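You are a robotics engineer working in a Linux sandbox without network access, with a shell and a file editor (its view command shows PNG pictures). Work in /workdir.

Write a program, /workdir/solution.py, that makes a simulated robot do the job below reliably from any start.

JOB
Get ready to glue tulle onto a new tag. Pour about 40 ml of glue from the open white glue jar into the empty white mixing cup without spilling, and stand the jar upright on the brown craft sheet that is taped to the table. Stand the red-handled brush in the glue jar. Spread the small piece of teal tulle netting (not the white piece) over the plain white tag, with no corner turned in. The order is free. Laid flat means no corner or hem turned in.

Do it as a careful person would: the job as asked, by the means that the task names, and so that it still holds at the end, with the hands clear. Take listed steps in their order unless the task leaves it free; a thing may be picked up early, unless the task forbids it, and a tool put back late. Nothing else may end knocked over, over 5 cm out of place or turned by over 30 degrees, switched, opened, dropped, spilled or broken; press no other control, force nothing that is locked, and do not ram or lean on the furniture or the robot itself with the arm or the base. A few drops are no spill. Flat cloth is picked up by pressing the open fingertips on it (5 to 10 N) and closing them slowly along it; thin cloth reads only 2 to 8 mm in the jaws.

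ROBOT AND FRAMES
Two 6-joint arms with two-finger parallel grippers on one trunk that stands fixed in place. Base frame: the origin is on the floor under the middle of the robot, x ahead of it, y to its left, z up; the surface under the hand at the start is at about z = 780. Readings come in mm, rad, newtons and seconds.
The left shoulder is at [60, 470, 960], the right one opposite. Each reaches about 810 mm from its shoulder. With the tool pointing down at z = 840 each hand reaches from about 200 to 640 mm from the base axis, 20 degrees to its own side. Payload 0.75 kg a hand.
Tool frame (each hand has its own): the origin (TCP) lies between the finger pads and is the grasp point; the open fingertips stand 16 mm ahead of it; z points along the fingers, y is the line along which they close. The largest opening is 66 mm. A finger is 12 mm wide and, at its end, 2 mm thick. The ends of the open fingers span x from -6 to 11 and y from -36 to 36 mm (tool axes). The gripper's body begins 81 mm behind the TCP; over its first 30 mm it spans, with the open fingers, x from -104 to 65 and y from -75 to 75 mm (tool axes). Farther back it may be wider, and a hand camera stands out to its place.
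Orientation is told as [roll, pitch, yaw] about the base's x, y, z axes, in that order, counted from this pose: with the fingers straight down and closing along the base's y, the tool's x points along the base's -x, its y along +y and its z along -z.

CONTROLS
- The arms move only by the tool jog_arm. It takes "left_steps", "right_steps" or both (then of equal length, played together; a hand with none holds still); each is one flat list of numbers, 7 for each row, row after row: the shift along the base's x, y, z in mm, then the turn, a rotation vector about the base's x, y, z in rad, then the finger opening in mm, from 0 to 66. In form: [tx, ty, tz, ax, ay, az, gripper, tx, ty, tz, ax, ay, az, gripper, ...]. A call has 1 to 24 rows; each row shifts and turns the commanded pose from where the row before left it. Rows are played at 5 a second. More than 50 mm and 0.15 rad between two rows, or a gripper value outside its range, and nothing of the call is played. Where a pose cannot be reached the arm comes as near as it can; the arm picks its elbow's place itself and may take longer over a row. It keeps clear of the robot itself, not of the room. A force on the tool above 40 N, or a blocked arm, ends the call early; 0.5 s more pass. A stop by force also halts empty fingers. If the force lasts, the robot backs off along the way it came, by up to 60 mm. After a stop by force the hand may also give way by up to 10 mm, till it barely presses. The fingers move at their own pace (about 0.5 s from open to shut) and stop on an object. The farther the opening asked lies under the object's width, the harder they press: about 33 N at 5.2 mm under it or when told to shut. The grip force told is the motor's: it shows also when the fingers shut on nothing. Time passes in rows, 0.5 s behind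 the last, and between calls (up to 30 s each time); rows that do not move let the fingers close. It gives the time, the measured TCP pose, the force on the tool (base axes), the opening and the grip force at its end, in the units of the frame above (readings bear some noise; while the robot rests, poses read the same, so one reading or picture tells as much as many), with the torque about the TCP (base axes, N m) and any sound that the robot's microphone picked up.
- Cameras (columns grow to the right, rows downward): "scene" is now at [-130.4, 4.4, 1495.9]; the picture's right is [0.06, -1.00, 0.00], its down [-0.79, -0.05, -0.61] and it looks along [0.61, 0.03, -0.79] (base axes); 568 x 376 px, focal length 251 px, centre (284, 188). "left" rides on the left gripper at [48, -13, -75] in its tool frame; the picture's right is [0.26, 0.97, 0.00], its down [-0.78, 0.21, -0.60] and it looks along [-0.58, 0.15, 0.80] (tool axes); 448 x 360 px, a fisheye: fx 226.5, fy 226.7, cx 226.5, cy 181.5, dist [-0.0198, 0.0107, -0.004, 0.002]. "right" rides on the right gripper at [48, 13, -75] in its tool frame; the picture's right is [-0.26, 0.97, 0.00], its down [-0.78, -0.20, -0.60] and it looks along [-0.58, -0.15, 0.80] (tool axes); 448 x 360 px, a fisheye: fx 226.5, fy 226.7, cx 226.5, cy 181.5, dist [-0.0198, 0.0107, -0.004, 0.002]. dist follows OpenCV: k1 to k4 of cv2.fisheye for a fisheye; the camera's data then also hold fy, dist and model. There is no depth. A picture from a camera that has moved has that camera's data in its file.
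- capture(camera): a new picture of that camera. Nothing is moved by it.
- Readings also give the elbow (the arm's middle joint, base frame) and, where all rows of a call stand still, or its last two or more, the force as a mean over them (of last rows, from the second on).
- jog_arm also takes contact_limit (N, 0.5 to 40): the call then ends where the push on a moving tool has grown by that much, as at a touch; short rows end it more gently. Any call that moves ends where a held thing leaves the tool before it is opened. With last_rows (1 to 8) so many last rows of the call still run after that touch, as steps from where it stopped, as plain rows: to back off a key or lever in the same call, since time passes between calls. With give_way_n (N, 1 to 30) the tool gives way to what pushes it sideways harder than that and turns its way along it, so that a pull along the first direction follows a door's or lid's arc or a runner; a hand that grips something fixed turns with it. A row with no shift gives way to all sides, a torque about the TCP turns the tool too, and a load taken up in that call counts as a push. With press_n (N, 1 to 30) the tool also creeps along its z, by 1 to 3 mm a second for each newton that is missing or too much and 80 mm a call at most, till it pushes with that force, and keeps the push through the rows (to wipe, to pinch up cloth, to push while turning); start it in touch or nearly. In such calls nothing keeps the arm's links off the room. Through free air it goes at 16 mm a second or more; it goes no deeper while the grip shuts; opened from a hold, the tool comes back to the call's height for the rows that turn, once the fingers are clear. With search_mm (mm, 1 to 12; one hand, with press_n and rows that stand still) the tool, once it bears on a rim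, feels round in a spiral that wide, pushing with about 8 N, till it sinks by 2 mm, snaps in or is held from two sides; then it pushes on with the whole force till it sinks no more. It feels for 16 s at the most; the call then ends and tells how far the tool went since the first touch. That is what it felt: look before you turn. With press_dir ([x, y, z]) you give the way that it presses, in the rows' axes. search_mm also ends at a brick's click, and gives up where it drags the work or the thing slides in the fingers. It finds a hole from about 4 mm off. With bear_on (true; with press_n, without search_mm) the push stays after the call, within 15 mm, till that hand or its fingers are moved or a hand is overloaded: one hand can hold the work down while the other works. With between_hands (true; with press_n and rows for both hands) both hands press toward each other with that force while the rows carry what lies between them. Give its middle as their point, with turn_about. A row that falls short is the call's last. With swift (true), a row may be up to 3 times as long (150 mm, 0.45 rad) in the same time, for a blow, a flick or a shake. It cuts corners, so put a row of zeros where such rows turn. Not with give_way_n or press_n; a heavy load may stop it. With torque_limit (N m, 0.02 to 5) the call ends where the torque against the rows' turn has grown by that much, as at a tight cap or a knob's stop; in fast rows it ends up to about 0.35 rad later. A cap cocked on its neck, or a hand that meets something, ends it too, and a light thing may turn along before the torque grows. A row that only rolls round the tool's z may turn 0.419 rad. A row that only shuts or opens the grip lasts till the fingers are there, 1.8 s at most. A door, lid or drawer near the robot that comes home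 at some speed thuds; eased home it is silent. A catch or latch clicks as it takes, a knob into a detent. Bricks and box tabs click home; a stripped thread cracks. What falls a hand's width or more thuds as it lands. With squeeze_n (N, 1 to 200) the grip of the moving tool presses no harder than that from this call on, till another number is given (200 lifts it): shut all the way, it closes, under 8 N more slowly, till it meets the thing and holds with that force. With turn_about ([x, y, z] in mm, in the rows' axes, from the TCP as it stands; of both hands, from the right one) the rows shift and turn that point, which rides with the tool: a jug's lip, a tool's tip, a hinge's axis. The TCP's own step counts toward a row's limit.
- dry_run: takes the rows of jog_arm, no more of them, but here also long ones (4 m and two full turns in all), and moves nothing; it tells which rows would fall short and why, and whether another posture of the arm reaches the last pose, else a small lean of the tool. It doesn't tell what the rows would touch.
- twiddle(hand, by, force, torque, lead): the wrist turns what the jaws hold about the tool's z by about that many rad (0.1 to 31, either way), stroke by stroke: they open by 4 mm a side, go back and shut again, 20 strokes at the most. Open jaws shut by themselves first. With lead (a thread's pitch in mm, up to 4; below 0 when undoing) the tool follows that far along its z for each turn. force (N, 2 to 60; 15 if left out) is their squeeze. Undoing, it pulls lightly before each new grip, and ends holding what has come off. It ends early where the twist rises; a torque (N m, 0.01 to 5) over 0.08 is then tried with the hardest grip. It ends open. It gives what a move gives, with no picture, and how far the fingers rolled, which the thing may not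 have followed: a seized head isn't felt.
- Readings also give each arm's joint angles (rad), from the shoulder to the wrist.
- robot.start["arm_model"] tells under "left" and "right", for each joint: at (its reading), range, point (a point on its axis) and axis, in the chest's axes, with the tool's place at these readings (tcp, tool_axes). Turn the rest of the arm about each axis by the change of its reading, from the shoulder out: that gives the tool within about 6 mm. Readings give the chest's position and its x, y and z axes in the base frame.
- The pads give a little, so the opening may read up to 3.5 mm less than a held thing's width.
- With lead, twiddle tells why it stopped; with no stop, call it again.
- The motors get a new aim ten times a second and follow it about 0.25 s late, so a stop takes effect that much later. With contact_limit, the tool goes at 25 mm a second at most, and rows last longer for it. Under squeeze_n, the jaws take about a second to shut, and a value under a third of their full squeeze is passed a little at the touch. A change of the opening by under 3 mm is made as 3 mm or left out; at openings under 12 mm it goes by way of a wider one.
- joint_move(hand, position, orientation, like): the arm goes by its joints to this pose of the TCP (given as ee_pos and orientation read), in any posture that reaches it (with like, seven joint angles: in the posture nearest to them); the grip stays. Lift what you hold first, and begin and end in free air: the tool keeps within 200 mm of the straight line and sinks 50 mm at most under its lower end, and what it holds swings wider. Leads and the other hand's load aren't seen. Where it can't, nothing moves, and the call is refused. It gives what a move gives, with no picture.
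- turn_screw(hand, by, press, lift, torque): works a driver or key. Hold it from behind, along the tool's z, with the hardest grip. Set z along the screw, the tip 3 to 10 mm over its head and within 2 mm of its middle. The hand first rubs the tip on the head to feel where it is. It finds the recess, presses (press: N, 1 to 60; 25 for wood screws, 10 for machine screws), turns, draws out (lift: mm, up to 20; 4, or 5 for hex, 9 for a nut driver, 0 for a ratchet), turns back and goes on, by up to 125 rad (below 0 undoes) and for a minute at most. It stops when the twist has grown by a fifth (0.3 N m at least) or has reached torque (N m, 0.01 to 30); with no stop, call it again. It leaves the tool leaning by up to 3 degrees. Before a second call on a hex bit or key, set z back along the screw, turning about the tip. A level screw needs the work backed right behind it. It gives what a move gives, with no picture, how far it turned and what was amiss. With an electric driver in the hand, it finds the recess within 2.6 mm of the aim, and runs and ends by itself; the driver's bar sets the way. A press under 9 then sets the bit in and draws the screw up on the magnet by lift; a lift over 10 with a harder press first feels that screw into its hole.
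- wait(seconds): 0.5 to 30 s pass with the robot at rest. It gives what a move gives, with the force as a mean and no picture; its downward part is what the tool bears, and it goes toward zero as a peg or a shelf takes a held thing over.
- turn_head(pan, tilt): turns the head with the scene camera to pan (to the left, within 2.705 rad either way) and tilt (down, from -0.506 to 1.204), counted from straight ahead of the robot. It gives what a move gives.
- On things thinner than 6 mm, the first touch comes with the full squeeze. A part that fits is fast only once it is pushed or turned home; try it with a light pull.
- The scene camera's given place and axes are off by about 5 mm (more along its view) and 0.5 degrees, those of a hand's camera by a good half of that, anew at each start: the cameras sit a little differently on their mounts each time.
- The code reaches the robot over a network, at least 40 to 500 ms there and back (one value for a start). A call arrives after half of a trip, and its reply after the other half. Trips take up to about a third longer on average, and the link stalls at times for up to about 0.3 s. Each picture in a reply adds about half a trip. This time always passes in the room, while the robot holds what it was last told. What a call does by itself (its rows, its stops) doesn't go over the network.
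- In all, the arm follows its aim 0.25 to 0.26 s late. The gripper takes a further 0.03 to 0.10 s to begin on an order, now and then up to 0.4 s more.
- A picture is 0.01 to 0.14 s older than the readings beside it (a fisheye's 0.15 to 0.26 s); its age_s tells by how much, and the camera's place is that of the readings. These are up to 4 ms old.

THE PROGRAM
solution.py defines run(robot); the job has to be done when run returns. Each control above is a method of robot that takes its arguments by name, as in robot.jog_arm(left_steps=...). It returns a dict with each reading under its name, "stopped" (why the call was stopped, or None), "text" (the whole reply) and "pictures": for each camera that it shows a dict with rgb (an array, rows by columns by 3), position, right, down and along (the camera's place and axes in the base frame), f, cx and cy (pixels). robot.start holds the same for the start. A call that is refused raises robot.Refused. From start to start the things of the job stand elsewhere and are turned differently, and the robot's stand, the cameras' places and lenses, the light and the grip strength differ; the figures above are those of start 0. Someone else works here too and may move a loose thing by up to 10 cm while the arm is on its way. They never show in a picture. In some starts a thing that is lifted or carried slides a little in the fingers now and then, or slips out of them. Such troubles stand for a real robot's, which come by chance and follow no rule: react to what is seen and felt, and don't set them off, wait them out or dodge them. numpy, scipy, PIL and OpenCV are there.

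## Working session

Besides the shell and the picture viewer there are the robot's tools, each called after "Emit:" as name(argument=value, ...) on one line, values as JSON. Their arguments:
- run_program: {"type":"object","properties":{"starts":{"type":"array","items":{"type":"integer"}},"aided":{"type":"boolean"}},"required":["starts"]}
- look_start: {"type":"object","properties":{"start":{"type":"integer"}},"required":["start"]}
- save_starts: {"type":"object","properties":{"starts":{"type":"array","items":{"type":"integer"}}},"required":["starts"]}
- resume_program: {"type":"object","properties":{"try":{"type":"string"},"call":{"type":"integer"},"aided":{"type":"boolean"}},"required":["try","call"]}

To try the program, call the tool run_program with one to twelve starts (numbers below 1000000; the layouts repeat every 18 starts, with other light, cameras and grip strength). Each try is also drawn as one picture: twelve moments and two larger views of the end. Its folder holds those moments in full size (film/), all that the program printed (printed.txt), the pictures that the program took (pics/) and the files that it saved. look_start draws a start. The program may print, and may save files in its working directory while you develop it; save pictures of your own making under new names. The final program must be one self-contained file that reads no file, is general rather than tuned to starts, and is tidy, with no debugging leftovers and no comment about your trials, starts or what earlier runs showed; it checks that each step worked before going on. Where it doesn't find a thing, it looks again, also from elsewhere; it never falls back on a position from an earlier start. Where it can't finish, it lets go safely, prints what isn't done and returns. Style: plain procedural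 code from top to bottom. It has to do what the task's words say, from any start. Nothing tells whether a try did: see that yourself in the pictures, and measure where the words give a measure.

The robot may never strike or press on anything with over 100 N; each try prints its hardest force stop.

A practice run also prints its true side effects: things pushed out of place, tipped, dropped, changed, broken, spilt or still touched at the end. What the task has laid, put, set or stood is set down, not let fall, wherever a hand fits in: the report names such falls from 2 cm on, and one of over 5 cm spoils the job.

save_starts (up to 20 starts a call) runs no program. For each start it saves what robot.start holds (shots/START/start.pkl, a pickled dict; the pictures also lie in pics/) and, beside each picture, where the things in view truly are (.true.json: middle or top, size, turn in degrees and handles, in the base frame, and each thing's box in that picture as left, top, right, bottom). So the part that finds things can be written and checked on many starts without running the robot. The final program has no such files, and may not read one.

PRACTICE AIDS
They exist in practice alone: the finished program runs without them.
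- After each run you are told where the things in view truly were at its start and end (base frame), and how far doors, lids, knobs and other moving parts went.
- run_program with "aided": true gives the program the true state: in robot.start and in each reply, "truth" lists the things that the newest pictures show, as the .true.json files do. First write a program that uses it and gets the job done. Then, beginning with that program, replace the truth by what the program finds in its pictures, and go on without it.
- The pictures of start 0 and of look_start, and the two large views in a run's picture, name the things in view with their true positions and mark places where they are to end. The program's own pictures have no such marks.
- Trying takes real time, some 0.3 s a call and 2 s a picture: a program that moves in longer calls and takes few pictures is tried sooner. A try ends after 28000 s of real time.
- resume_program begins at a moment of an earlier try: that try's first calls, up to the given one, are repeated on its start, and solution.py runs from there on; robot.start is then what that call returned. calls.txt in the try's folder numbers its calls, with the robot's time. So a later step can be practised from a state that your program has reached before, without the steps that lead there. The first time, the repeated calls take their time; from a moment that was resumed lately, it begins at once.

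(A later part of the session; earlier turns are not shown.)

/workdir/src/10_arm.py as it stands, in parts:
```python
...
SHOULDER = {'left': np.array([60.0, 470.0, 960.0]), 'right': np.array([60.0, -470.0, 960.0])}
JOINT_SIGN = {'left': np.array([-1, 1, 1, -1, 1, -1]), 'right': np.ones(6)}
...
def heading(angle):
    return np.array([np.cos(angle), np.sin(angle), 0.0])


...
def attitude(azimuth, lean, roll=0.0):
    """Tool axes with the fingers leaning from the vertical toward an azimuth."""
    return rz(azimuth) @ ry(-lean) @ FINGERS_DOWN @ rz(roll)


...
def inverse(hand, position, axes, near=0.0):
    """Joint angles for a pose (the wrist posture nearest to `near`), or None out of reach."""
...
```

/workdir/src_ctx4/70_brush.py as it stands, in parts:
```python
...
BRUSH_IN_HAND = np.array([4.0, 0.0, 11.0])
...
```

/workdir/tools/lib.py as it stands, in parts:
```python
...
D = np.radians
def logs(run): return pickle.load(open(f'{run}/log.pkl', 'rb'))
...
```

```bash
cd /workdir; cat src/60_jar.py src/70_brush.py src/90_run.py src/dev.py
```

```text
# ---------------------------------------------------------------- the jar

JAR_GRASP = attitude(0, np.radians(45), np.pi)
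LIP = np.array([25.0, 0.0, 0.0])
GLUE, ML_PER_DEGREE, MEASURING_TILT = 40.0, 5.0, 45.0
TILTS, LIP_BEHIND, LIP_ABOVE = (0, 15, 30, 45, 60, 75, 90), (80, 56, 28, 2, 0, 0, 0), (69, 71, 70, 64, 47, 33, 24)


def sight_crust(picture, guess, search):
    """The middle of the jar's mouth from close by, or None."""
    grey = picture['shades'][..., GREY]
    middle, share = fit_rings(picture, [(grey, MOUTH_RADIUS, 0.03)], guess, search, spread=0.2)
    middle, clear = fit_crust(picture, on_plane(picture, middle, guess))
    note('  crust', middle, middle - guess, share, clear)  # DEV
    return middle if share > 0.35 and clear > 0.17 else None


def grasp_jar(robot, mouth, side):
    """Take the jar by its neck, from above and aslant, so that the camera looks into its mouth.

    The fingers point to the left of the arm's line for a `side` of 1, to its right for -1.
    """
    plans = []
    for off in (70, 55, 85, 40, 100, 25, -40, -70):
        azimuth = bearing('left', mouth) + side * np.radians(off)
        axes = rz(azimuth) @ JAR_GRASP
        if in_reach('left', mouth, axes, 585) and in_reach('left', mouth + 75 * UP, axes):
            plans.append((len(plans) + 3 * max(0, 20 - clearance(mouth - 5 * UP, axes, ['cup'])), azimuth, axes))
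    if not plans:
        raise Unfinished('the jar is out of reach')
    _, azimuth, axes = min(plans, key=lambda plan: plan[0])
    offset = -1.5 * heading(azimuth) - 4.5 * UP
    travel(robot, 'left', mouth + offset + 75 * UP, axes)
    for height, search in ((30, 30), (0, 10), (0, 7)):
        mouth = sight_crust(look(robot, 'left'), mouth, search)
        if mouth is None:
            raise Unfinished('the jar was no longer in its place')
        if height or np.linalg.norm(pose('left')[0] - mouth - offset) > 2:
            move(robot, 'left', mouth + offset + height * UP, axes, step=8, within=1.5)
    work_fingers(robot, 'left', [61, 56, 0, 0, 0])
    note('jar shut', opening('left'), reading('left_grip_force'), rz(-azimuth) @ (pose('left')[0] - mouth))  # DEV
    hold('left', 'jar', 48.0)
    STATE['seen']['jar']['at'] = mouth
    STATE['mouth'] = pose('left')[1].T @ (mouth - pose('left')[0])


def jar_has_slid(picture):
    """See where the jar's mouth now sits in the fingers, and tell whether too little of the neck is left in them."""
    position, axes = pose('left')
    middle, clear = fit_crust(picture, position + axes @ STATE['mouth'], axes @ JAR_GRASP.T @ UP)
    if clear > 0.15:
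        STATE['mouth'] = axes.T @ (middle - position)
    ahead, _, above = JAR_GRASP @ STATE['mouth']
    note('  grip', JAR_GRASP @ STATE['mouth'], clear, opening('left'), true_jar())  # DEV
    return above < -3 or ahead > 11


def carry_jar(robot, position, axes):
    """Carry the upright jar straight to a pose, low over the table and higher where it passes the cup."""
    def lifted(place, tool):
        height = np.interp(apart(place, STATE['seen']['cup']['at']), [86, 102], [72, 35])
        return np.r_[place[:2], TABLE + JAR_HEIGHT + height - (tool @ STATE['mouth'])[2]], tool

    way = [pose('left')] + line(pose('left'), (position, axes), 8.0, 0.04)
    glide(robot, 'left', [lifted(*point) for point in way] + [(position, axes)], 16.0)


def pouring_pose(rim, azimuth, tilt):
    """The pose for a tilt (degrees): upright beside the cup at first, then with the lip low over the cup's middle."""
    jar = rz(azimuth) @ ry(np.radians(tilt))
    lip = rim + UP * np.interp(tilt, TILTS, LIP_ABOVE) - heading(azimuth) * np.interp(tilt, TILTS, LIP_BEHIND)
    return lip - jar @ LIP - jar @ JAR_GRASP @ STATE['mouth'], jar @ JAR_GRASP


def tilt_jar(robot, rim, azimuth, tilt, rest=0):
    """Tilt the jar on or back to an angle, and rest for some rows."""
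    tilts = np.linspace(STATE['tilt'], tilt, 2 + int(abs(tilt - STATE['tilt']) / 3.5))[1:]
    STATE['tilt'] = tilt
    follow(robot, 'left', [pouring_pose(rim, azimuth, angle) for angle in [*tilts] + [tilt] * rest])


def watch_cup(robot, rim, search):
    """A picture from the hand with the jar, and the middle of the cup's rim in it."""
    for _ in range(3):
        picture = look(robot, 'left', 2)
        if jar_has_slid(picture):
            raise Unfinished('the jar has slid in the fingers')
        seen, clear = fit_rim(picture, rim, search)
        note('  rim', seen - rim, clear)  # DEV
        if clear > 0.36:
            return picture, seen
    raise Unfinished('the cup was no longer in its place')


def pour_glue(robot, side):
    """Pour in portions, tilting a little farther each time and measuring the pool in between."""
    rim = STATE['seen']['cup']['at']
    azimuth, STATE['tilt'] = bearing('left', rim) + side * np.pi / 2, 0.0
    carry_jar(robot, *pouring_pose(rim, azimuth, 0))
    try:
        for tilt, search in ((0, 20), (22, 10), (MEASURING_TILT, 10)):
            tilt_jar(robot, rim, azimuth, tilt, 2)
            picture, seen = watch_cup(robot, rim, search)
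            rim = on_plane(picture, seen, UP * np.clip(seen[2], TABLE + CUP_HEIGHT - 3, TABLE + CUP_HEIGHT + 8))
            STATE['rim'] = rim  # DEV
        tilt = max(MEASURING_TILT, STATE['steepest'] - 5)
        while STATE['glue'] < GLUE - 3.5:
            tilt += min((GLUE - 2 - STATE['glue']) / ML_PER_DEGREE + 0.2, 6.0)
            if tilt > 100:
                raise Unfinished('the jar gave too little glue')
            STATE['steepest'] = tilt
            tilt_jar(robot, rim, azimuth, tilt, 12)
            tilt_jar(robot, rim, azimuth, MEASURING_TILT, 8)
            STATE['glue'] = np.median([measure_glue(*watch_cup(robot, rim, 8)) for _ in range(3)])
            note('PORTION', tilt, STATE['glue'], true_jar())  # DEV
    finally:
        if 'left' in STATE['load']:
            tilt_jar(robot, rim, azimuth, 0)


def set_jar_down(robot, spot, side):
    """Stand the held jar on a place and see that it stands there."""
    mouth = np.r_[spot[:2], TABLE + JAR_HEIGHT]
    for off in np.radians([50, 40, 30, 20, 10]):
        axes = rz(bearing('left', spot) + side * off) @ ry(-0.04) @ JAR_GRASP
        if in_reach('left', mouth + 70 * UP, axes, 585):
            break
    carry_jar(robot, mouth + 30 * UP - axes @ STATE['mouth'], axes)
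    jar_has_slid(look(robot, 'left', 1))
    touch_down(robot, 'left', mouth + 4 * UP - axes @ STATE['mouth'], axes, 4)
    note('jar down', true_jar())  # DEV
    ease_off(robot, 'left')
    release(robot, 'left', [57, 62, 66, 66])
    mouth = pose('left')[0] + axes @ STATE['mouth']
    move(robot, 'left', pose('left')[0] + 60 * UP, axes, step=8)
    found = sight_crust(look(robot, 'left'), mouth, 20)
    STATE['seen']['jar'] = dict(at=mouth if found is None else found)
    note('JAR', true_jar())  # DEV
    if found is None:
        raise Unfinished("the jar doesn't stand where it was set down")


def choose_spot(robot):
    """Find a bare place on the craft sheet, on its side toward the left shoulder."""
    park(robot, 'left')
    for pan in (0.1, 0.35, -0.15):
        STATE['reply'] = robot.turn_head(pan=pan, tilt=0.8)
        middle = find_sheet(look(robot, 'scene'))
        if middle is not None:
            STATE['seen']['bare spot'] = dict(at=middle - 150 * heading(bearing('left', middle)))
            return


def pour_and_set_down(robot):
    """Take the jar, pour what the cup still lacks and stand the jar on the craft sheet."""
    STATE['grip']['left'] = 66.0
    spot = locate(robot, 'bare spot', distance=280)['at']
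    rim = locate(robot, 'cup')['at']
    mouth = np.r_[locate(robot, 'jar')['at'][:2], TABLE + JAR_HEIGHT]
    side = 1 if bearing('left', mouth) < bearing('left', rim) else -1
    grasp_jar(robot, mouth, side)
    pour_glue(robot, side)
    set_jar_down(robot, spot, side)


# ---------------------------------------------------------------- the brush

GRIP_TO_TIP = 128.0
BRUSH_IN_HAND = np.array([4.0, 0.0, 11.0])


def plan_pick(hand, point, along):
    """Tool axes for taking the handle at a point, the bristles on the camera's side; None if it is too far."""
    for lean in np.radians(np.arange(0, 25, 2)):
        for way in (1, -1):
            axes = turn(way * lean * along) @ attitude(angle_of(-along), 0)
            if all(in_reach(hand, tips_at(point + up * UP, axes), axes) for up in (-5, 55)):
                return axes
    return None


def grip_point(brush):
    return np.r_[(brush['at'] + (HANDLE_LENGTH / 2 + HEAD_LENGTH - GRIP_TO_TIP) * brush['along'])[:2], TABLE]


def locate_brush(robot, hand):
    last = STATE['seen'].get('brush')
    across = angle_of(last['along']) + np.pi / 2 if last else np.pi / 2
    toward = bearing(hand, last['at']) if last else 0.0
    return locate(robot, 'brush', hand, across if np.cos(across - toward) > 0 else across + np.pi, 240)


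def pick_brush(robot, hand, brush):
    """Pinch the lying brush by its handle and lift it."""
    point, along = grip_point(brush), brush['along']
    axes = plan_pick(hand, point, along)
    if axes is None:
        raise Unfinished('the brush is out of reach')
    note('brush', hand, point, along, np.degrees(np.arccos(-axes[2, 2])))  # DEV
    STATE['grip'][hand] = 32.0
    travel(robot, hand, tips_at(point + 55 * UP, axes), axes, floor=930.0)
    for height in (24, 24):
        picture = look(robot, hand)
        handle = red_line(picture, grid(point + 5 * UP, 70, 0.7))
        if handle is None or abs(handle[1] @ along) < 0.95:
            raise Unfinished('the brush was no longer in its place')
        offset = handle[0].mean(0) - point
        offset = (offset - (offset @ handle[1]) * handle[1]) * [1, 1, 0]
        note('  handle', offset, handle[1])  # DEV
        point = point + offset
        move(robot, hand, tips_at(point + height * UP, axes), axes, step=12, within=2)
    touch_down(robot, hand, tips_at(point, axes), axes, 5)
    work_fingers(robot, hand, [24, 18, 13, 0, 0, 0])
    note('brush shut', opening(hand), true_brush())  # DEV
    hold(hand, 'brush', 3.0)
    move(robot, hand, pose(hand)[0] + 50 * UP, axes, step=8)


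def lay_down(robot, hand, position, axes):
    """Set a held thing down in a pose in which it touches the table, and draw the hand back."""
    travel(robot, hand, position + 22 * UP, axes, step=16)
    touch_down(robot, hand, position, axes, 4)
    release(robot, hand, [min(opening(hand) + 8, 66), min(opening(hand) + 20, 66), min(opening(hand) + 20, 66)])
    move(robot, hand, pose(hand)[0] + 60 * UP, axes, step=10)


def pass_brush_nearer(robot):
    """The right hand lays the brush down within the left hand's reach."""
    park(robot, 'left')
    brush = locate_brush(robot, 'right')
    pick_brush(robot, 'right', brush)
    position, axes = STATE['load']['right']['taken']
    shift = np.array([0.0, max(-70 - position[1], 30), 0.0])
    lay_down(robot, 'right', position + shift, axes)
    brush['at'] = brush['at'] + shift
    STATE['grip']['right'] = 66.0
    park(robot, 'right')


def watch_jar(robot, mouth, aside):
    """A picture from the right hand of the jar and what is above it, and the middle of the mouth as seen in it."""
    axes = attitude(bearing('right', mouth) + aside, np.radians(46))
    views = [sighting('right', mouth + 25 * UP, distance, axes) for distance in range(250, 480, 10)]
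    travel(robot, 'right', *next((view for view in views if in_reach('right', *view)), views[-1]))
    picture = look(robot, 'right')
    middle, share = fit_rings(picture, [(picture['shades'][..., GREY], MOUTH_RADIUS, 0.03)], mouth, 60, spread=0.1)
    note('  watch', middle - mouth, share)  # DEV
    return picture, middle if share > 0.35 else None


def brush_over(picture, mouth, down):
    """How the handle lies to the mouth in a picture, or None.

    Returns the normal of the plane through the camera and the handle, how far the mouth is off that plane,
    and how far along the brush the handle's lower end is from the mouth.
    """
    sight = unit(mouth - picture['position'])
    across = unit(np.cross(down, sight))
    handle = red_line(picture, grid(mouth - 90 * down, 130, 1.0, across, down)[:, 70:-70])
    if handle is None:
        return None
    cells, along = handle
    along = along * np.sign(along @ down)
    normal = unit(np.cross(along, cells.mean(0) - picture['position']))
    return normal, normal @ (mouth - picture['position']), -np.percentile((cells - mouth) @ along, 99.7), along


def insert_brush(robot):
    """Line the brush up with the jar's mouth under the right hand's eye, lower it to the bottom and let go."""
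    mouth = STATE['seen']['jar']['at']
    outward = bearing('left', mouth)
    axes = attitude(outward, np.radians(72))
    down = axes[:, 0]
    position = mouth - (GRIP_TO_TIP + 30) * down - axes @ BRUSH_IN_HAND
    travel(robot, 'left', np.r_[(mouth - 170 * heading(outward))[:2], 1030.0], attitude(outward, 0.3), step=28, floor=990.0)
    move(robot, 'left', position + 20 * UP, axes)
    asides = [-0.26, 0.26]
    for _ in range(5):
        move(robot, 'left', position, axes, within=2)
        asides, sights = asides[::-1], []
        for aside in asides:
            picture, seen = watch_jar(robot, mouth, aside)
            sights.append(None if seen is None else brush_over(picture, seen, down))
        note('  sights', sights, true_brush(), true_jar())  # DEV
        if None in sights:
            raise Unfinished("the brush wasn't seen over the jar")
        shift = np.linalg.solve([sights[0][0], sights[1][0], down], [sights[0][1], sights[1][1], 0.0])
        gap = np.mean([sight[2] for sight in sights]) - HEAD_LENGTH
        note('ALIGN', axes.T @ shift, gap, true_miss())  # DEV
        position = pose('left')[0] + shift
        if np.linalg.norm(shift) < 5:
            break
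    else:
        raise Unfinished("the brush couldn't be lined up with the jar")
    move(robot, 'left', position + (gap + 80) * down, axes, step=7, within=2.5)
    look(robot, 'right'); note('brush in', true_brush(), true_jar(), true_miss())  # DEV
    release(robot, 'left', [14, 22, 40, 40])
    move(robot, 'left', pose('left')[0] - 75 * axes[:, 2], axes, step=10)
    move(robot, 'left', pose('left')[0] - 80 * heading(outward) + 70 * UP, attitude(outward, 0.3))
    return down


def stand_brush(robot):
    STATE['grip']['left'] = 66.0
    brush = locate_brush(robot, 'left')
    if plan_pick('left', grip_point(brush), brush['along']) is None:
        pass_brush_nearer(robot)
        brush = locate_brush(robot, 'left')
    pick_brush(robot, 'left', brush)
    down = insert_brush(robot)
    picture, mouth = watch_jar(robot, STATE['seen']['jar']['at'], 0.0)
    sight = None if mouth is None else brush_over(picture, mouth, down)
    note('BRUSH', sight, true_brush(), true_jar())  # DEV
    if sight is None or abs(sight[1]) > 28 or sight[2] > 25:
        raise Unfinished("the brush doesn't stand in the jar")


# ---------------------------------------------------------------- the job

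def let_go(robot):
    """Put back whatever a hand still holds."""
    for hand, load in list(STATE['load'].items()):
        try:
            lay_down(robot, hand, *load['taken'])
        except (Unfinished, robot.Refused) as trouble:
            print(f"The {load['name']} could not be put back: {trouble}")


def run(robot):
    STATE.update(reply=robot.start, grip={hand: 66.0 for hand in SHOULDER}, lag={hand: np.zeros(6) for hand in SHOULDER},
                 load={}, mount={}, seen={}, poured=False)
    STATE['pinch tilt'] = 0.0
    park(robot, 'right')
    choose_spot(robot)
    survey(robot)
    steps = (('spread the tulle over the tag', spread_tulle, 6),
             ('pour the glue and stand the jar on the sheet', None, 4),
             ('stand the brush in the jar', stand_brush, 4))
    for text, step, attempts in steps:
        if SKIP(step): continue  # DEV
        for _ in range(attempts):
            try:
                step(robot)
                break
            except (Unfinished, robot.Refused) as trouble:
                reason = str(trouble)
                note('TROUBLE', reason)  # DEV
                let_go(robot)
        else:
            print(f'Not done: {text} ({reason}).')
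    for hand in SHOULDER:
        park(robot, hand)

import pickle, sys
LOG = []
np.set_printoptions(precision=1, suppress=True, linewidth=250)
D = np.radians
OUT = open('dev.txt', 'w'); TRUE = {}
def fmt(v):
    if isinstance(v, (float, np.floating)): return f'{v:.2f}' if abs(v) < 3 else f'{v:.1f}'
    if isinstance(v, np.ndarray): return '[' + ' '.join(fmt(float(x)) for x in v.ravel()) + ']'
    if isinstance(v, (tuple, list)): return '(' + ', '.join(fmt(x) for x in v) + ')'
    return str(v)
def absorb(things):
    for t in things or []:
        if t['name'] == 'tulle piece' and max(np.ptp(np.array(t['own_corners'])[:, :2], axis=0)) > 112 and t['centre'][0] > 560: continue
        if 'centre' in t or t['name'] == 'craft sheet': TRUE[t['name']] = t
def note(*a):
    print(f"{STATE['reply']['t']:.0f}s#{len(LOG) - 1}", *[fmt(v) for v in a], file=OUT, flush=True)
plain_look, plain_run = look, run
def look(robot, camera, tries=3):
    class Tap:
        def capture(s, camera): s.r = robot.capture(camera=camera); return s.r
    tap = Tap(); pic = plain_look(tap, camera, tries); f = sys._getframe(1); names = []
    while f and len(names) < 3: names.append(f.f_code.co_name); f = f.f_back
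    LOG.append(dict(tag='<'.join(names), camera=camera, pic={k: v for k, v in pic.items() if k != 'shades'}, reply={k: v for k, v in STATE['reply'].items() if k not in ('pictures', 'text', 'arm_model')}, truth=tap.r.get('truth'), state={k: STATE.get(k) for k in ('mouth', 'rim', 'tilt')}))
    absorb(tap.r.get('truth')); STATE['absorbed'] = STATE['reply']['t']
    return pic
def truth(name):
    if STATE['reply']['t'] != STATE.get('absorbed'): absorb(STATE['reply'].get('truth'))
    return TRUE.get(name)
NAMES = {'jar': 'glue jar', 'cup': 'mixing cup', 'tag': 'white chipboard tag', 'tulle': 'tulle piece', 'brush': 'glue brush', 'bare spot': 'craft sheet'}
def compare(name, found):
    t = truth(NAMES[name])
    return '' if not t or not found else 'err' + fmt((found['at'] - (t.get('centre') or t['top']))[:2])
def tuls():
    t = truth('tulle piece'); return t and f"T{fmt(np.array(t['centre']))} cz {[int(c[2]) - 780 for c in t['own_corners']]} top {t['top_z'] - 780} open {t['lies_open']}"
def true_offset():
    t, g = truth('tulle piece'), truth('white chipboard tag')
    return t and g and 'off' + fmt(rz(-D(g['yaw'] + 90))[:2] @ (np.array(t['centre']) - g['centre']))
def true_jar():
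    t = truth('glue jar'); return t and f"J{fmt(np.array(t['centre']))} tilt {t['tilt']}"
def true_brush():
    t = truth('glue brush'); return t and f"B{fmt(np.array(t['centre']))} tilt {t['tilt']} z {t['foot_top_z']}"
def true_miss():
    b, j = truth('glue brush'), truth('glue jar')
    if not b or not j: return ''
    a = bearing('left', np.array(j['centre'])); tilt = D(min(b['tilt'], 180 - b['tilt'])); c = np.array(b['centre'])
    return 'miss' + fmt((rz(-a) @ (c - j['centre']))[:2] - [(c[2] - 865) * np.tan(tilt), 0])
def SKIP(step): return False
def run(robot):
    absorb(robot.start.get('truth'))
    try:
        plain_run(robot)
    except Exception as e:
        import traceback; traceback.print_exc(file=OUT); print('EXC', repr(e))
    finally:
        OUT.flush(); pickle.dump(LOG, open('log.pkl', 'wb'))
```

```bash
cd /workdir; cat tools/lib.py tools/e21.py tools/show.py tools/ed.py; ls runs | tail -20; ls
```

```text
import glob, pickle, sys, os, json
for f in sorted(glob.glob('/workdir/src/[0-9]*.py')): exec(compile(open(f).read(), f, 'exec'))
np.set_printoptions(precision=1, suppress=True, linewidth=200)
D = np.radians
def logs(run): return pickle.load(open(f'{run}/log.pkl', 'rb'))
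def rpose(r, h): return np.array(r[h + '_ee_pos'], float), Rotation.from_euler('xyz', r[h + '_orientation']).as_matrix() @ FINGERS_DOWN
def tr(e, name):
    for t in e['truth'] or []:
        if t['name'] == name and ('centre' in t or name == 'craft sheet'): return t
def u8(a): return np.clip(np.nan_to_num(a), 0, 255).astype(np.uint8)
def tile(ims, cols, name='view/a.png', bgr=False):
    ims = [u8(i) if i.ndim == 3 else np.dstack([u8(i)] * 3) for i in ims]
    h = max(i.shape[0] for i in ims); w = max(i.shape[1] for i in ims)
    ims = [cv2.copyMakeBorder(i, 0, h - i.shape[0], 0, w - i.shape[1], 0) for i in ims]
    while len(ims) % cols: ims.append(np.zeros_like(ims[0]))
    out = np.vstack([np.hstack(ims[i:i + cols]) for i in range(0, len(ims), cols)])
    cv2.imwrite('/workdir/' + name, out if bgr else out[:, :, ::-1])
def label(im, s):
    im = np.ascontiguousarray(u8(im)); cv2.putText(im, str(s), (3, 13), 0, 0.45, (255, 0, 0), 1); return im
def dots(im, uv, col=(255, 0, 0), r=1):
    for u in np.reshape(uv, (-1, 2)):
        if np.isfinite(u).all() and np.abs(u).max() < 5000: cv2.circle(im, (int(round(u[0] * 16)), int(round(u[1] * 16))), int(r * 16), col, -1, cv2.LINE_AA, 4)
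    return im

class Replay:
    def __init__(s, e): s.e = e
    def capture(s, camera): return {'pictures': {camera: s.e['pic']}}
def again(e, mount=None):
    """The picture of a log entry as the program would get it (entries of new runs are already corrected)."""
    STATE['reply'] = e['reply']; STATE['mount'] = mount or {}
    return look(Replay(e), e['camera'])
def rgb(pic, P): return sample(pic, P, pic['rgb'])
def note(*a): pass
def compare(*a): return ''
STATE.update(seen={}, load={}, mount={})
def pour_glue(robot, side):
    rim = STATE['seen']['cup']['at']
    target = [40, 30, 50, 40, 35, 45][int(abs(robot.start['left_ee_pos'][0]) * 10) % 6]
    azimuth = bearing('left', rim) + side * np.pi / 2
    STATE['tilt'] = 0.0
    carry_jar(robot, *pouring_pose(rim, azimuth, 0))
    def see(what, search=8):
        nonlocal rim
        picture = look(robot, 'left', 1); LOG[-1]['tag'] = what
        slid = jar_has_slid(picture)
        found = track_cup(picture, rim, search)
        if found is not None: rim = found
        STATE['rim'] = rim; LOG[-1]['state'].update(rim=rim, mouth=STATE['mouth'])
        v = measure_glue(picture, rim)
        sh = picture['shades']; out = sh[..., BLUE] - 0.15 * sh[..., GREY]
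        pool = np.nanmedian(sample(picture, circles(rim - 49 * UP, [16, 19, 22]), out)) - np.nanmedian(sample(picture, circles(rim - 8 * UP, [35]), out))
        note(what, STATE['tilt'], v, 'pool', pool, 'SLID' if slid else '')
        return v[0], v[1], pool
    tilt_jar(robot, rim, azimuth, 0, 3)
    see('side0', 25); see('side0')
    tilt_jar(robot, rim, azimuth, 22, 3); see('mid0')
    tilt_jar(robot, rim, azimuth, 45, 3); see('top0')
    tilt_jar(robot, rim, azimuth, 45, 3); see('top0')
    for top in np.arange(47.5, 90, 2.5):
        tilt_jar(robot, rim, azimuth, top, 4)
        v, share, pool = see('pour')
        if pool < -0.04: break
    for k in range(4):
        tilt_jar(robot, rim, azimuth, 45, 8)
        v = see('top%d' % (k + 1))[0]
        tilt_jar(robot, rim, azimuth, 45, 6)
        v = see('top%d' % (k + 1))[0]
        if v > target - 3 or k == 3: break
        top += min((target - v) / 2.8, 6)
        tilt_jar(robot, rim, azimuth, top, 5); see('pour')
        tilt_jar(robot, rim, azimuth, top, 5); see('pour')
    note('TARGET', target)
    tilt_jar(robot, rim, azimuth, 22, 3); see('mid9')
    tilt_jar(robot, rim, azimuth, 0, 3); see('side9'); see('side9')

def dump(robot):
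    cup = np.r_[STATE['rim'][:2], TABLE + CUP_HEIGHT]
    STATE['grip']['left'] = 66.0
    out = bearing('left', cup)
    for name, axes, d in (('free top', attitude(out, D(10)), 130), ('free a', attitude(out + np.pi / 2, D(42)), 150), ('free b', attitude(out - np.pi / 2, D(42)), 150)):
        try:
            travel(robot, 'left', *pulled_in('left', *sighting('left', cup, d, axes)), floor=930.0)
            for _ in range(2): look(robot, 'left', 1); LOG[-1]['tag'] = name
        except Unfinished as e: note('TROUBLE', str(e))
    cup[:2] = truth('mixing cup')['centre'][:2]
    axes = attitude(out, 0)
    wall = cup + 36 * heading(out - np.pi / 2) - 3 * UP
    STATE['grip']['left'] = 30.0
    travel(robot, 'left', wall + 45 * UP, axes)
    move(robot, 'left', wall, axes, step=8, within=2)
    work_fingers(robot, 'left', [20, 10, 0, 0, 0])
    note('cup shut', opening('left'))
    move(robot, 'left', wall + 90 * UP, axes, step=8)
    b = D(-15)
    def at(r, z, lean):
        a = attitude(b, D(lean)); return np.r_[SHOULDER['left'][:2], 0] + r * heading(b) + z * UP + HAND * a[:, 2], a
    travel(robot, 'left', *at(400, 1150, 0), step=16)
    glide(robot, 'left', [at(430, 1100, 45), at(460, 1040, 90), at(480, 1000, 135)], 14)
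    STATE['reply'] = robot.wait(seconds=15); look(robot, 'left', 1); LOG[-1]['tag'] = 'dumped'
    note('DUMPED', truth('mixing cup'))

def plain_run(robot):
    STATE.update(reply=robot.start, grip={hand: 66.0 for hand in SHOULDER}, lag={hand: np.zeros(6) for hand in SHOULDER}, load={}, mount={}, seen={})
    park(robot, 'right')
    choose_spot(robot)
    survey(robot)
    pour_and_set_down(robot)
    dump(robot)
exec(open('/workdir/tools/lib.py').read())
# show.py cols scale run:idx,idx run:idx ...
cols, sc = int(sys.argv[1]), float(sys.argv[2]); ims = []
for a in sys.argv[3:]:
    run, idx = a.split(':'); L = logs('/workdir/runs/' + run.replace('s', '_start'))
    ks = []
    for w in idx.split(','):
        ks += list(range(*map(int, w.split('-')))) if '-' in w else [int(w)]
    for k in ks:
        if k < len(L): ims.append(label(cv2.resize(L[k]['pic']['rgb'], None, fx=sc, fy=sc, interpolation=cv2.INTER_AREA if sc < 1 else cv2.INTER_CUBIC), f"{run}#{k} {L[k]['tag'].split('<')[0]}"))
tile(ims, cols)
def sub(p, *pairs):
    p='/workdir/src/'+p; s=open(p).read()
    for a,b in zip(pairs[::2],pairs[1::2]):
        assert a in s, (p,a)
        s=s.replace(a,b)
    open(p,'w').write(s)
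def cut(p,a,b,new):
    p='/workdir/src/'+p; s=open(p).read(); i=s.index(a); j=s.index(b,i+1) if b else len(s); open(p,'w').write(s[:i]+new+s[j:])
022_start9
023_start10
023_start11
023_start15
023_start16
023_start17
023_start2
023_start22
023_start6
023_start9
024_start1
024_start10
024_start11
024_start15
024_start2
024_start3
024_start4
024_start5
024_start6
024_start7
__pycache__
build.sh
pics
runs
shots
solution.py
src
src_ctx4
start0
tools
view
```

```bash
cd /workdir; ls runs | grep 020; for s in runs/020_start*; do echo $s; grep -E "ALIGN|BRUSH|brush in|watch|brush shut|TROUBLE" $s/dev.txt | cut -c1-200 | head -20; done
```

```text
020_start0
020_start1
020_start3
020_start4
runs/020_start0
49s#10 TROUBLE the fingers missed the tulle
71s#15 TROUBLE the fingers missed the tulle
90s#20 TROUBLE the fingers missed the tulle
172s#36 TROUBLE the tag was not found
320s#59 TROUBLE the tag was not found
355s#64 TROUBLE the tag is out of reach
454s#83 TROUBLE the cup was not found
544s#100 TROUBLE the cup was not found
582s#106 TROUBLE the jar slipped out of the fingers
665s#124 TROUBLE the cup was not found
721s#132 brush shut 0.00 B[338.0 -10.0 785.0] tilt 91 z [775.0, 794.0]
721s#132 TROUBLE the fingers missed the brush
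742s#135 brush shut 0.00 B[337.0 25.0 785.0] tilt 91 z [776.0, 794.0]
742s#135 TROUBLE the fingers missed the brush
765s#138 brush shut 0.00 B[342.0 -16.0 785.0] tilt 91 z [776.0, 793.0]
765s#138 TROUBLE the fingers missed the brush
785s#141 brush shut 6.6 B[337.0 24.0 785.0] tilt 91 z [775.0, 794.0]
806s#142   watch [-1.86 2.09 14.2] 0.77
809s#143   watch [-10.9 8.0 7.4] 0.74
809s#143 ALIGN [-0.00 -12.5 -4.9] 22.8 miss[6.9 12.6]
runs/020_start1
86s#12 TROUBLE the tulle doesn't lie open over the tag
162s#27 TROUBLE the tulle doesn't lie open over the tag
202s#40 TROUBLE the tulle was not found
242s#52 TROUBLE the tulle was not found
285s#65 TROUBLE the tulle was not found
327s#78 TROUBLE the tulle was not found
477s#108 brush shut 6.5 B[288.0 -51.0 785.0] tilt 91 z [776.0, 794.0]
504s#109   watch [2.11 -5.5 -4.2] 0.79
507s#110   watch [11.8 -9.6 -9.0] 0.76
507s#110 ALIGN [-0.00 -1.08 3.9] 27.8 miss[-2.69 1.53]
511s#111 brush in B[588.0 185.0 876.0] tilt 17 z [786.0, 967.0] J[587.0 184.0 823.0] tilt 0 miss[-2.96 1.36]
521s#112   watch [7.3 -6.0 -8.0] 0.72
521s#112 BRUSH None B[604.0 175.0 866.0] tilt 30 z [782.0, 949.0] J[587.0 184.0 823.0] tilt 0
521s#112 TROUBLE the brush doesn't stand in the jar
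548s#123 TROUBLE the brush was not found
584s#134 TROUBLE the brush was not found
616s#145 TROUBLE the brush was not found
runs/020_start3
104s#17 TROUBLE the tulle doesn't lie open over the tag
113s#20 TROUBLE the tulle was no longer in its place
121s#23 TROUBLE the tulle was no longer in its place
128s#26 TROUBLE the tulle was no longer in its place
135s#29 TROUBLE the tulle was no longer in its place
153s#34 TROUBLE the fingers missed the tulle
279s#64 brush shut 6.5 B[288.0 -156.0 785.0] tilt 91 z [776.0, 793.0]
301s#65   watch [-0.86 -2.57 0.00] 0.79
303s#66   watch [-5.7 0.96 7.2] 0.80
303s#66 ALIGN [0.00 2.31 7.3] 23.8 miss[-6.0 4.2]
308s#67   watch [-4.4 2.97 3.8] 0.80
310s#68   watch [-0.61 -1.82 0.00] 0.78
310s#68 ALIGN [-0.00 -0.64 -0.17] 23.7 miss[-0.06 5.4]
314s#69 brush in B[619.0 53.0 970.0] tilt 22 z [881.0, 1058.0] J[582.0 75.0 823.0] tilt 0 miss[0.36 4.8]
321s#70   watch [-0.58 1.15 0.00] 0.76
321s#70 BRUSH None B[597.0 62.0 866.0] tilt 30 z [782.0, 949.0] J[582.0 75.0 823.0] tilt 0
321s#70 TROUBLE the brush doesn't stand in the jar
347s#81 TROUBLE the brush was not found
374s#92 TROUBLE the brush was not found
401s#103 TROUBLE the brush was not found
runs/020_start4
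52s#9 TROUBLE the fingers missed the tulle
58s#11 TROUBLE the tulle was no longer in its place
106s#18 TROUBLE the tulle doesn't lie open over the tag
167s#35 TROUBLE the tulle is out of reach
217s#48 TROUBLE the tulle is out of reach
271s#62 TROUBLE the tulle is out of reach
429s#92 brush shut 6.0 B[339.0 -59.0 786.0] tilt 92 z [776.0, 795.0]
453s#93   watch [-16.1 -10.9 0.00] 0.76
456s#94   watch [-14.2 -8.4 -14.9] 0.73
456s#94 ALIGN [-0.00 0.58 -4.6] 23.3 miss[5.8 -1.81]
462s#95 brush in B[629.0 161.0 879.0] tilt 18 z [789.0, 968.0] J[624.0 166.0 823.0] tilt 0 miss[2.22 -2.03]
472s#96   watch [-13.1 -9.1 -8.5] 0.73
472s#96 BRUSH None B[640.0 156.0 865.0] tilt 30 z [782.0, 948.0] J[624.0 166.0 823.0] tilt 0
472s#96 TROUBLE the brush doesn't stand in the jar
514s#107 TROUBLE the brush was not found
548s#118 TROUBLE the brush was not found
583s#129 TROUBLE the brush was not found
```

```bash
cd /workdir; python3 tools/show.py 3 1.0 020s1:110-113 020s3:68-71 020s4:94-97
```

```text
(no output)
```

View /workdir/view/a.png

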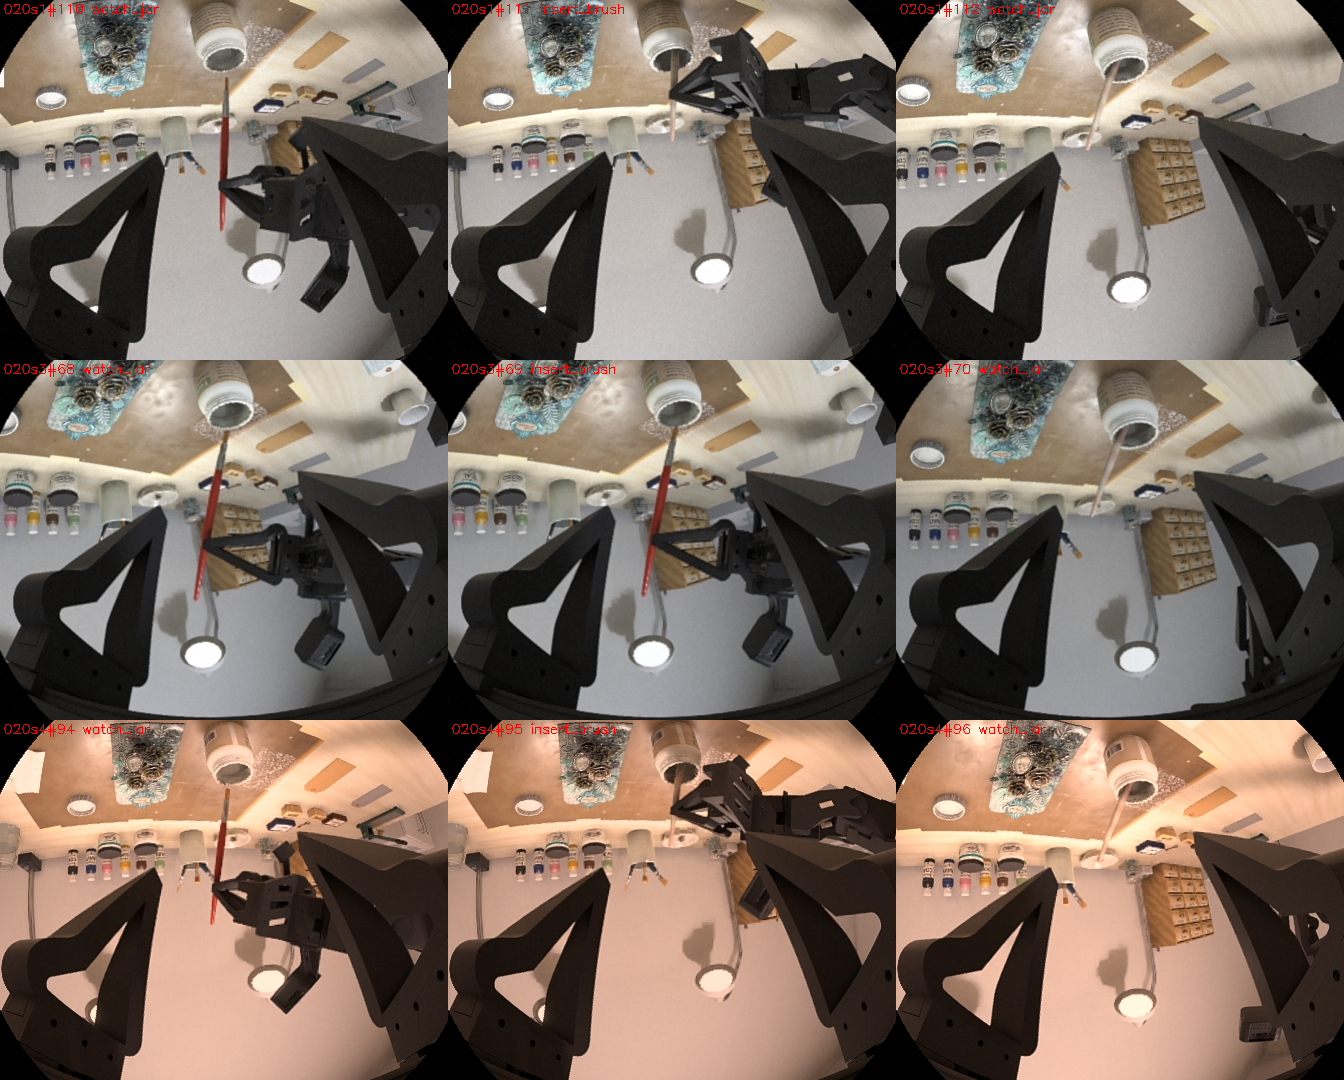

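```bash
cd /workdir; grep -E "^3[01][0-9]s" runs/020_start3/dev.txt | cut -c1-220; grep -nE " 3(0[89]|1[0-9])\.[0-9]" runs/020_start3/calls.txt | cut -c1-260 | head -20; ls runs/020_start3
```

```text
301s#65   watch [-0.86 -2.57 0.00] 0.79
303s#66   watch [-5.7 0.96 7.2] 0.80
303s#66   sights (([0.69 -0.63 -0.36], 7.1, 74.7, [-0.29 0.22 -0.93]), ([0.34 -0.89 -0.31], 5.1, 72.8, [-0.26 0.22 -0.94])) B[614.0 56.0 977.0] tilt 21 z [888.0, 1066.0] J[582.0 75.0 823.0] tilt 0
303s#66 ALIGN [0.00 2.31 7.3] 23.8 miss[-6.0 4.2]
308s#67   watch [-4.4 2.97 3.8] 0.80
310s#68   watch [-0.61 -1.82 0.00] 0.78
310s#68   sights (([0.31 -0.90 -0.31], 0.20, 74.1, [-0.26 0.23 -0.94]), ([0.64 -0.67 -0.37], -0.07, 73.2, [-0.29 0.23 -0.93])) B[620.0 53.0 973.0] tilt 22 z [884.0, 1062.0] J[582.0 75.0 823.0] tilt 0
310s#68 ALIGN [-0.00 -0.64 -0.17] 23.7 miss[-0.06 5.4]
314s#69 brush in B[619.0 53.0 970.0] tilt 22 z [881.0, 1058.0] J[582.0 75.0 823.0] tilt 0 miss[0.36 4.8]
194:194 308.0 s jog_arm
195:195 308.0 s capture
196:196 310.2 s jog_arm
197:197 310.3 s capture
198:198 311.1 s jog_arm
199:199 311.9 s jog_arm
200:200 312.6 s jog_arm
201:201 313.4 s jog_arm
202:202 314.1 s jog_arm
203:203 314.2 s capture
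204:204 316.2 s jog_arm
205:205 316.9 s jog_arm
206:206 319.8 s jog_arm
calls.txt
dev.txt
film
film.png
log.pkl
pics
printed.txt
solution.py
```

```bash
cd /workdir; cat > /tmp/a.py <<'E'
exec(open('/workdir/tools/lib.py').read())
np.set_printoptions(precision=2)
for r,ks in (('020_start3',range(65,70)),('020_start1',(110,111)),('020_start4',(94,95)),('020_start0',(143,))):
    L=logs('runs/'+r)
    for k in ks:
        e=L[k]['reply']; print(r,k,e['stopped'],e['left_contact_force'],np.delete(e['left_joint angles'],2)*JOINT_SIGN['left'],e['left_ee_pos'])
for dist in (500,560,620,660,690):
    mouth=np.r_[SHOULDER['left'][:2],865]+dist*heading(-0.6)
    for lean in (55,62,72,80,90):
        axes=attitude(-0.6,D(lean)); out=[]
        for d in (158,100,50):
            q=inverse('left',mouth-d*axes[:,0]-axes@BRUSH_IN_HAND,axes); out.append(None if q is None else round(float(q[4]),2))
        print(dist,lean,out, end=' | ')
    print()
E
python3 /tmp/a.py; grep -h STOPPED runs/02[1-4]*/dev.txt | cut -c1-200 | head -30
```

```text
020_start3 65 None [-0.4, 1.2, 3.8] [-0.65  0.59  1.3  -0.15 -0.01  0.14] [612.7, 53.9, 1018.8]
020_start3 66 None [-1.1, 1.5, 3.6] [-0.65  0.59  1.3  -0.15 -0.01  0.14] [612.4, 53.7, 1017.7]
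020_start3 67 None [-2.0, 2.6, 3.4] [-0.64  0.62  1.26 -0.22  0.01  0.23] [618.5, 50.1, 1014.9]
020_start3 68 None [-3.5, 2.1, 3.1] [-0.64  0.62  1.26 -0.22  0.01  0.23] [618.5, 50.7, 1013.7]
020_start3 69 None [1.5, 0.6, 4.5] [-0.64  0.62  1.26 -0.29  0.02  0.29] [618.3, 51.1, 1010.8]
020_start1 110 None [-4.8, 3.6, 1.0] [-0.51  0.42  1.61 -0.03 -0.14  0.02] [615.7, 160.5, 1014.8]
020_start1 111 None [4.1, -1.0, 6.5] [-0.51  0.53  1.83 -0.   -0.47 -0.  ] [587.4, 174.3, 912.1]
020_start4 94 None [-4.3, 3.2, 2.6] [-0.49  0.56  1.33 -0.02 -0.    0.02] [663.6, 148.8, 1026.6]
020_start4 95 None [-14.5, 5.6, 2.9] [-0.48  0.6   1.62  0.02 -0.34 -0.02] [632.2, 166.7, 931.8]
020_start0 143 None [4.6, -6.2, -2.6] [-0.76  0.22  1.9   0.01 -0.23 -0.01] [471.2, 78.1, 1020.4]
500 55 [0.23, 0.04, -0.13] | 500 62 [0.03, -0.17, -0.34] | 500 72 [-0.27, -0.47, -0.65] | 500 80 [-0.52, -0.73, -0.91] | 500 90 [-0.85, -1.06, -1.23] | 
560 55 [0.34, 0.14, -0.03] | 560 62 [0.12, -0.07, -0.24] | 560 72 [-0.19, -0.38, -0.54] | 560 80 [-0.44, -0.63, -0.78] | 560 90 [-0.77, -0.94, -1.08] | 
620 55 [0.51, 0.28, 0.1] | 620 62 [0.26, 0.05, -0.11] | 620 72 [-0.08, -0.26, -0.41] | 620 80 [-0.34, -0.51, -0.65] | 620 90 [-0.67, -0.82, -0.94] | 
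660 55 [0.76, 0.41, 0.21] | 660 62 [0.4, 0.16, -0.01] | 660 72 [0.02, -0.16, -0.31] | 660 80 [-0.25, -0.42, -0.55] | 660 90 [-0.58, -0.72, -0.83] | 
690 55 [None, 0.55, 0.31] | 690 62 [0.58, 0.27, 0.08] | 690 72 [0.12, -0.08, -0.23] | 690 80 [-0.17, -0.34, -0.47] | 690 90 [-0.51, -0.65, -0.75] | 
60s#11 STOPPED left stopped in row 4 (left hand): the force on the tool passed its limit at 40 N (the readings are from after the stop); the commanded pose is now the measured one 11.5
60s#13 STOPPED left stopped in row 5 (left hand): the force on the tool passed its limit at 40 N (the readings are from after the stop); the commanded pose is now the measured one 0.70
61s#13 STOPPED left stopped in row 5 (left hand): the force on the tool passed its limit at 40 N (the readings are from after the stop); the commanded pose is now the measured one 0.70
84s#17 STOPPED left stopped in row 9 (left hand): the force on the tool passed its limit at 40 N (the readings are from after the stop); the commanded pose is now the measured one 12.2
82s#11 STOPPED left stopped in row 5 (left hand): the force on the tool passed its limit at 40 N (the readings are from after the stop); the commanded pose is now the measured one 1.80
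84s#11 STOPPED left stopped in row 5 (left hand): the force on the tool passed its limit at 40 N (the readings are from after the stop); the commanded pose is now the measured one 1.80
86s#11 STOPPED left stopped in row 5 (left hand): the force on the tool passed its limit at 40 N (the readings are from after the stop); the commanded pose is now the measured one 1.80
124s#17 STOPPED left stopped in row 1 (left hand): the force on the tool passed its limit at 40 N (the readings are from after the stop); the commanded pose is now the measured one 17.8
86s#14 STOPPED left stopped in row 24 (left hand): the force on the tool passed its limit at 40 N (the readings are from after the stop); the commanded pose is now the measured one 65.8
102s#17 STOPPED left stopped in row 6 (left hand): the force on the tool passed its limit at 40 N (the readings are from after the stop); the commanded pose is now the measured one 65.8
104s#17 STOPPED left stopped in row 9 (left hand): the force on the tool passed its limit at 40 N (the readings are from after the stop); the commanded pose is now the measured one 65.8
```

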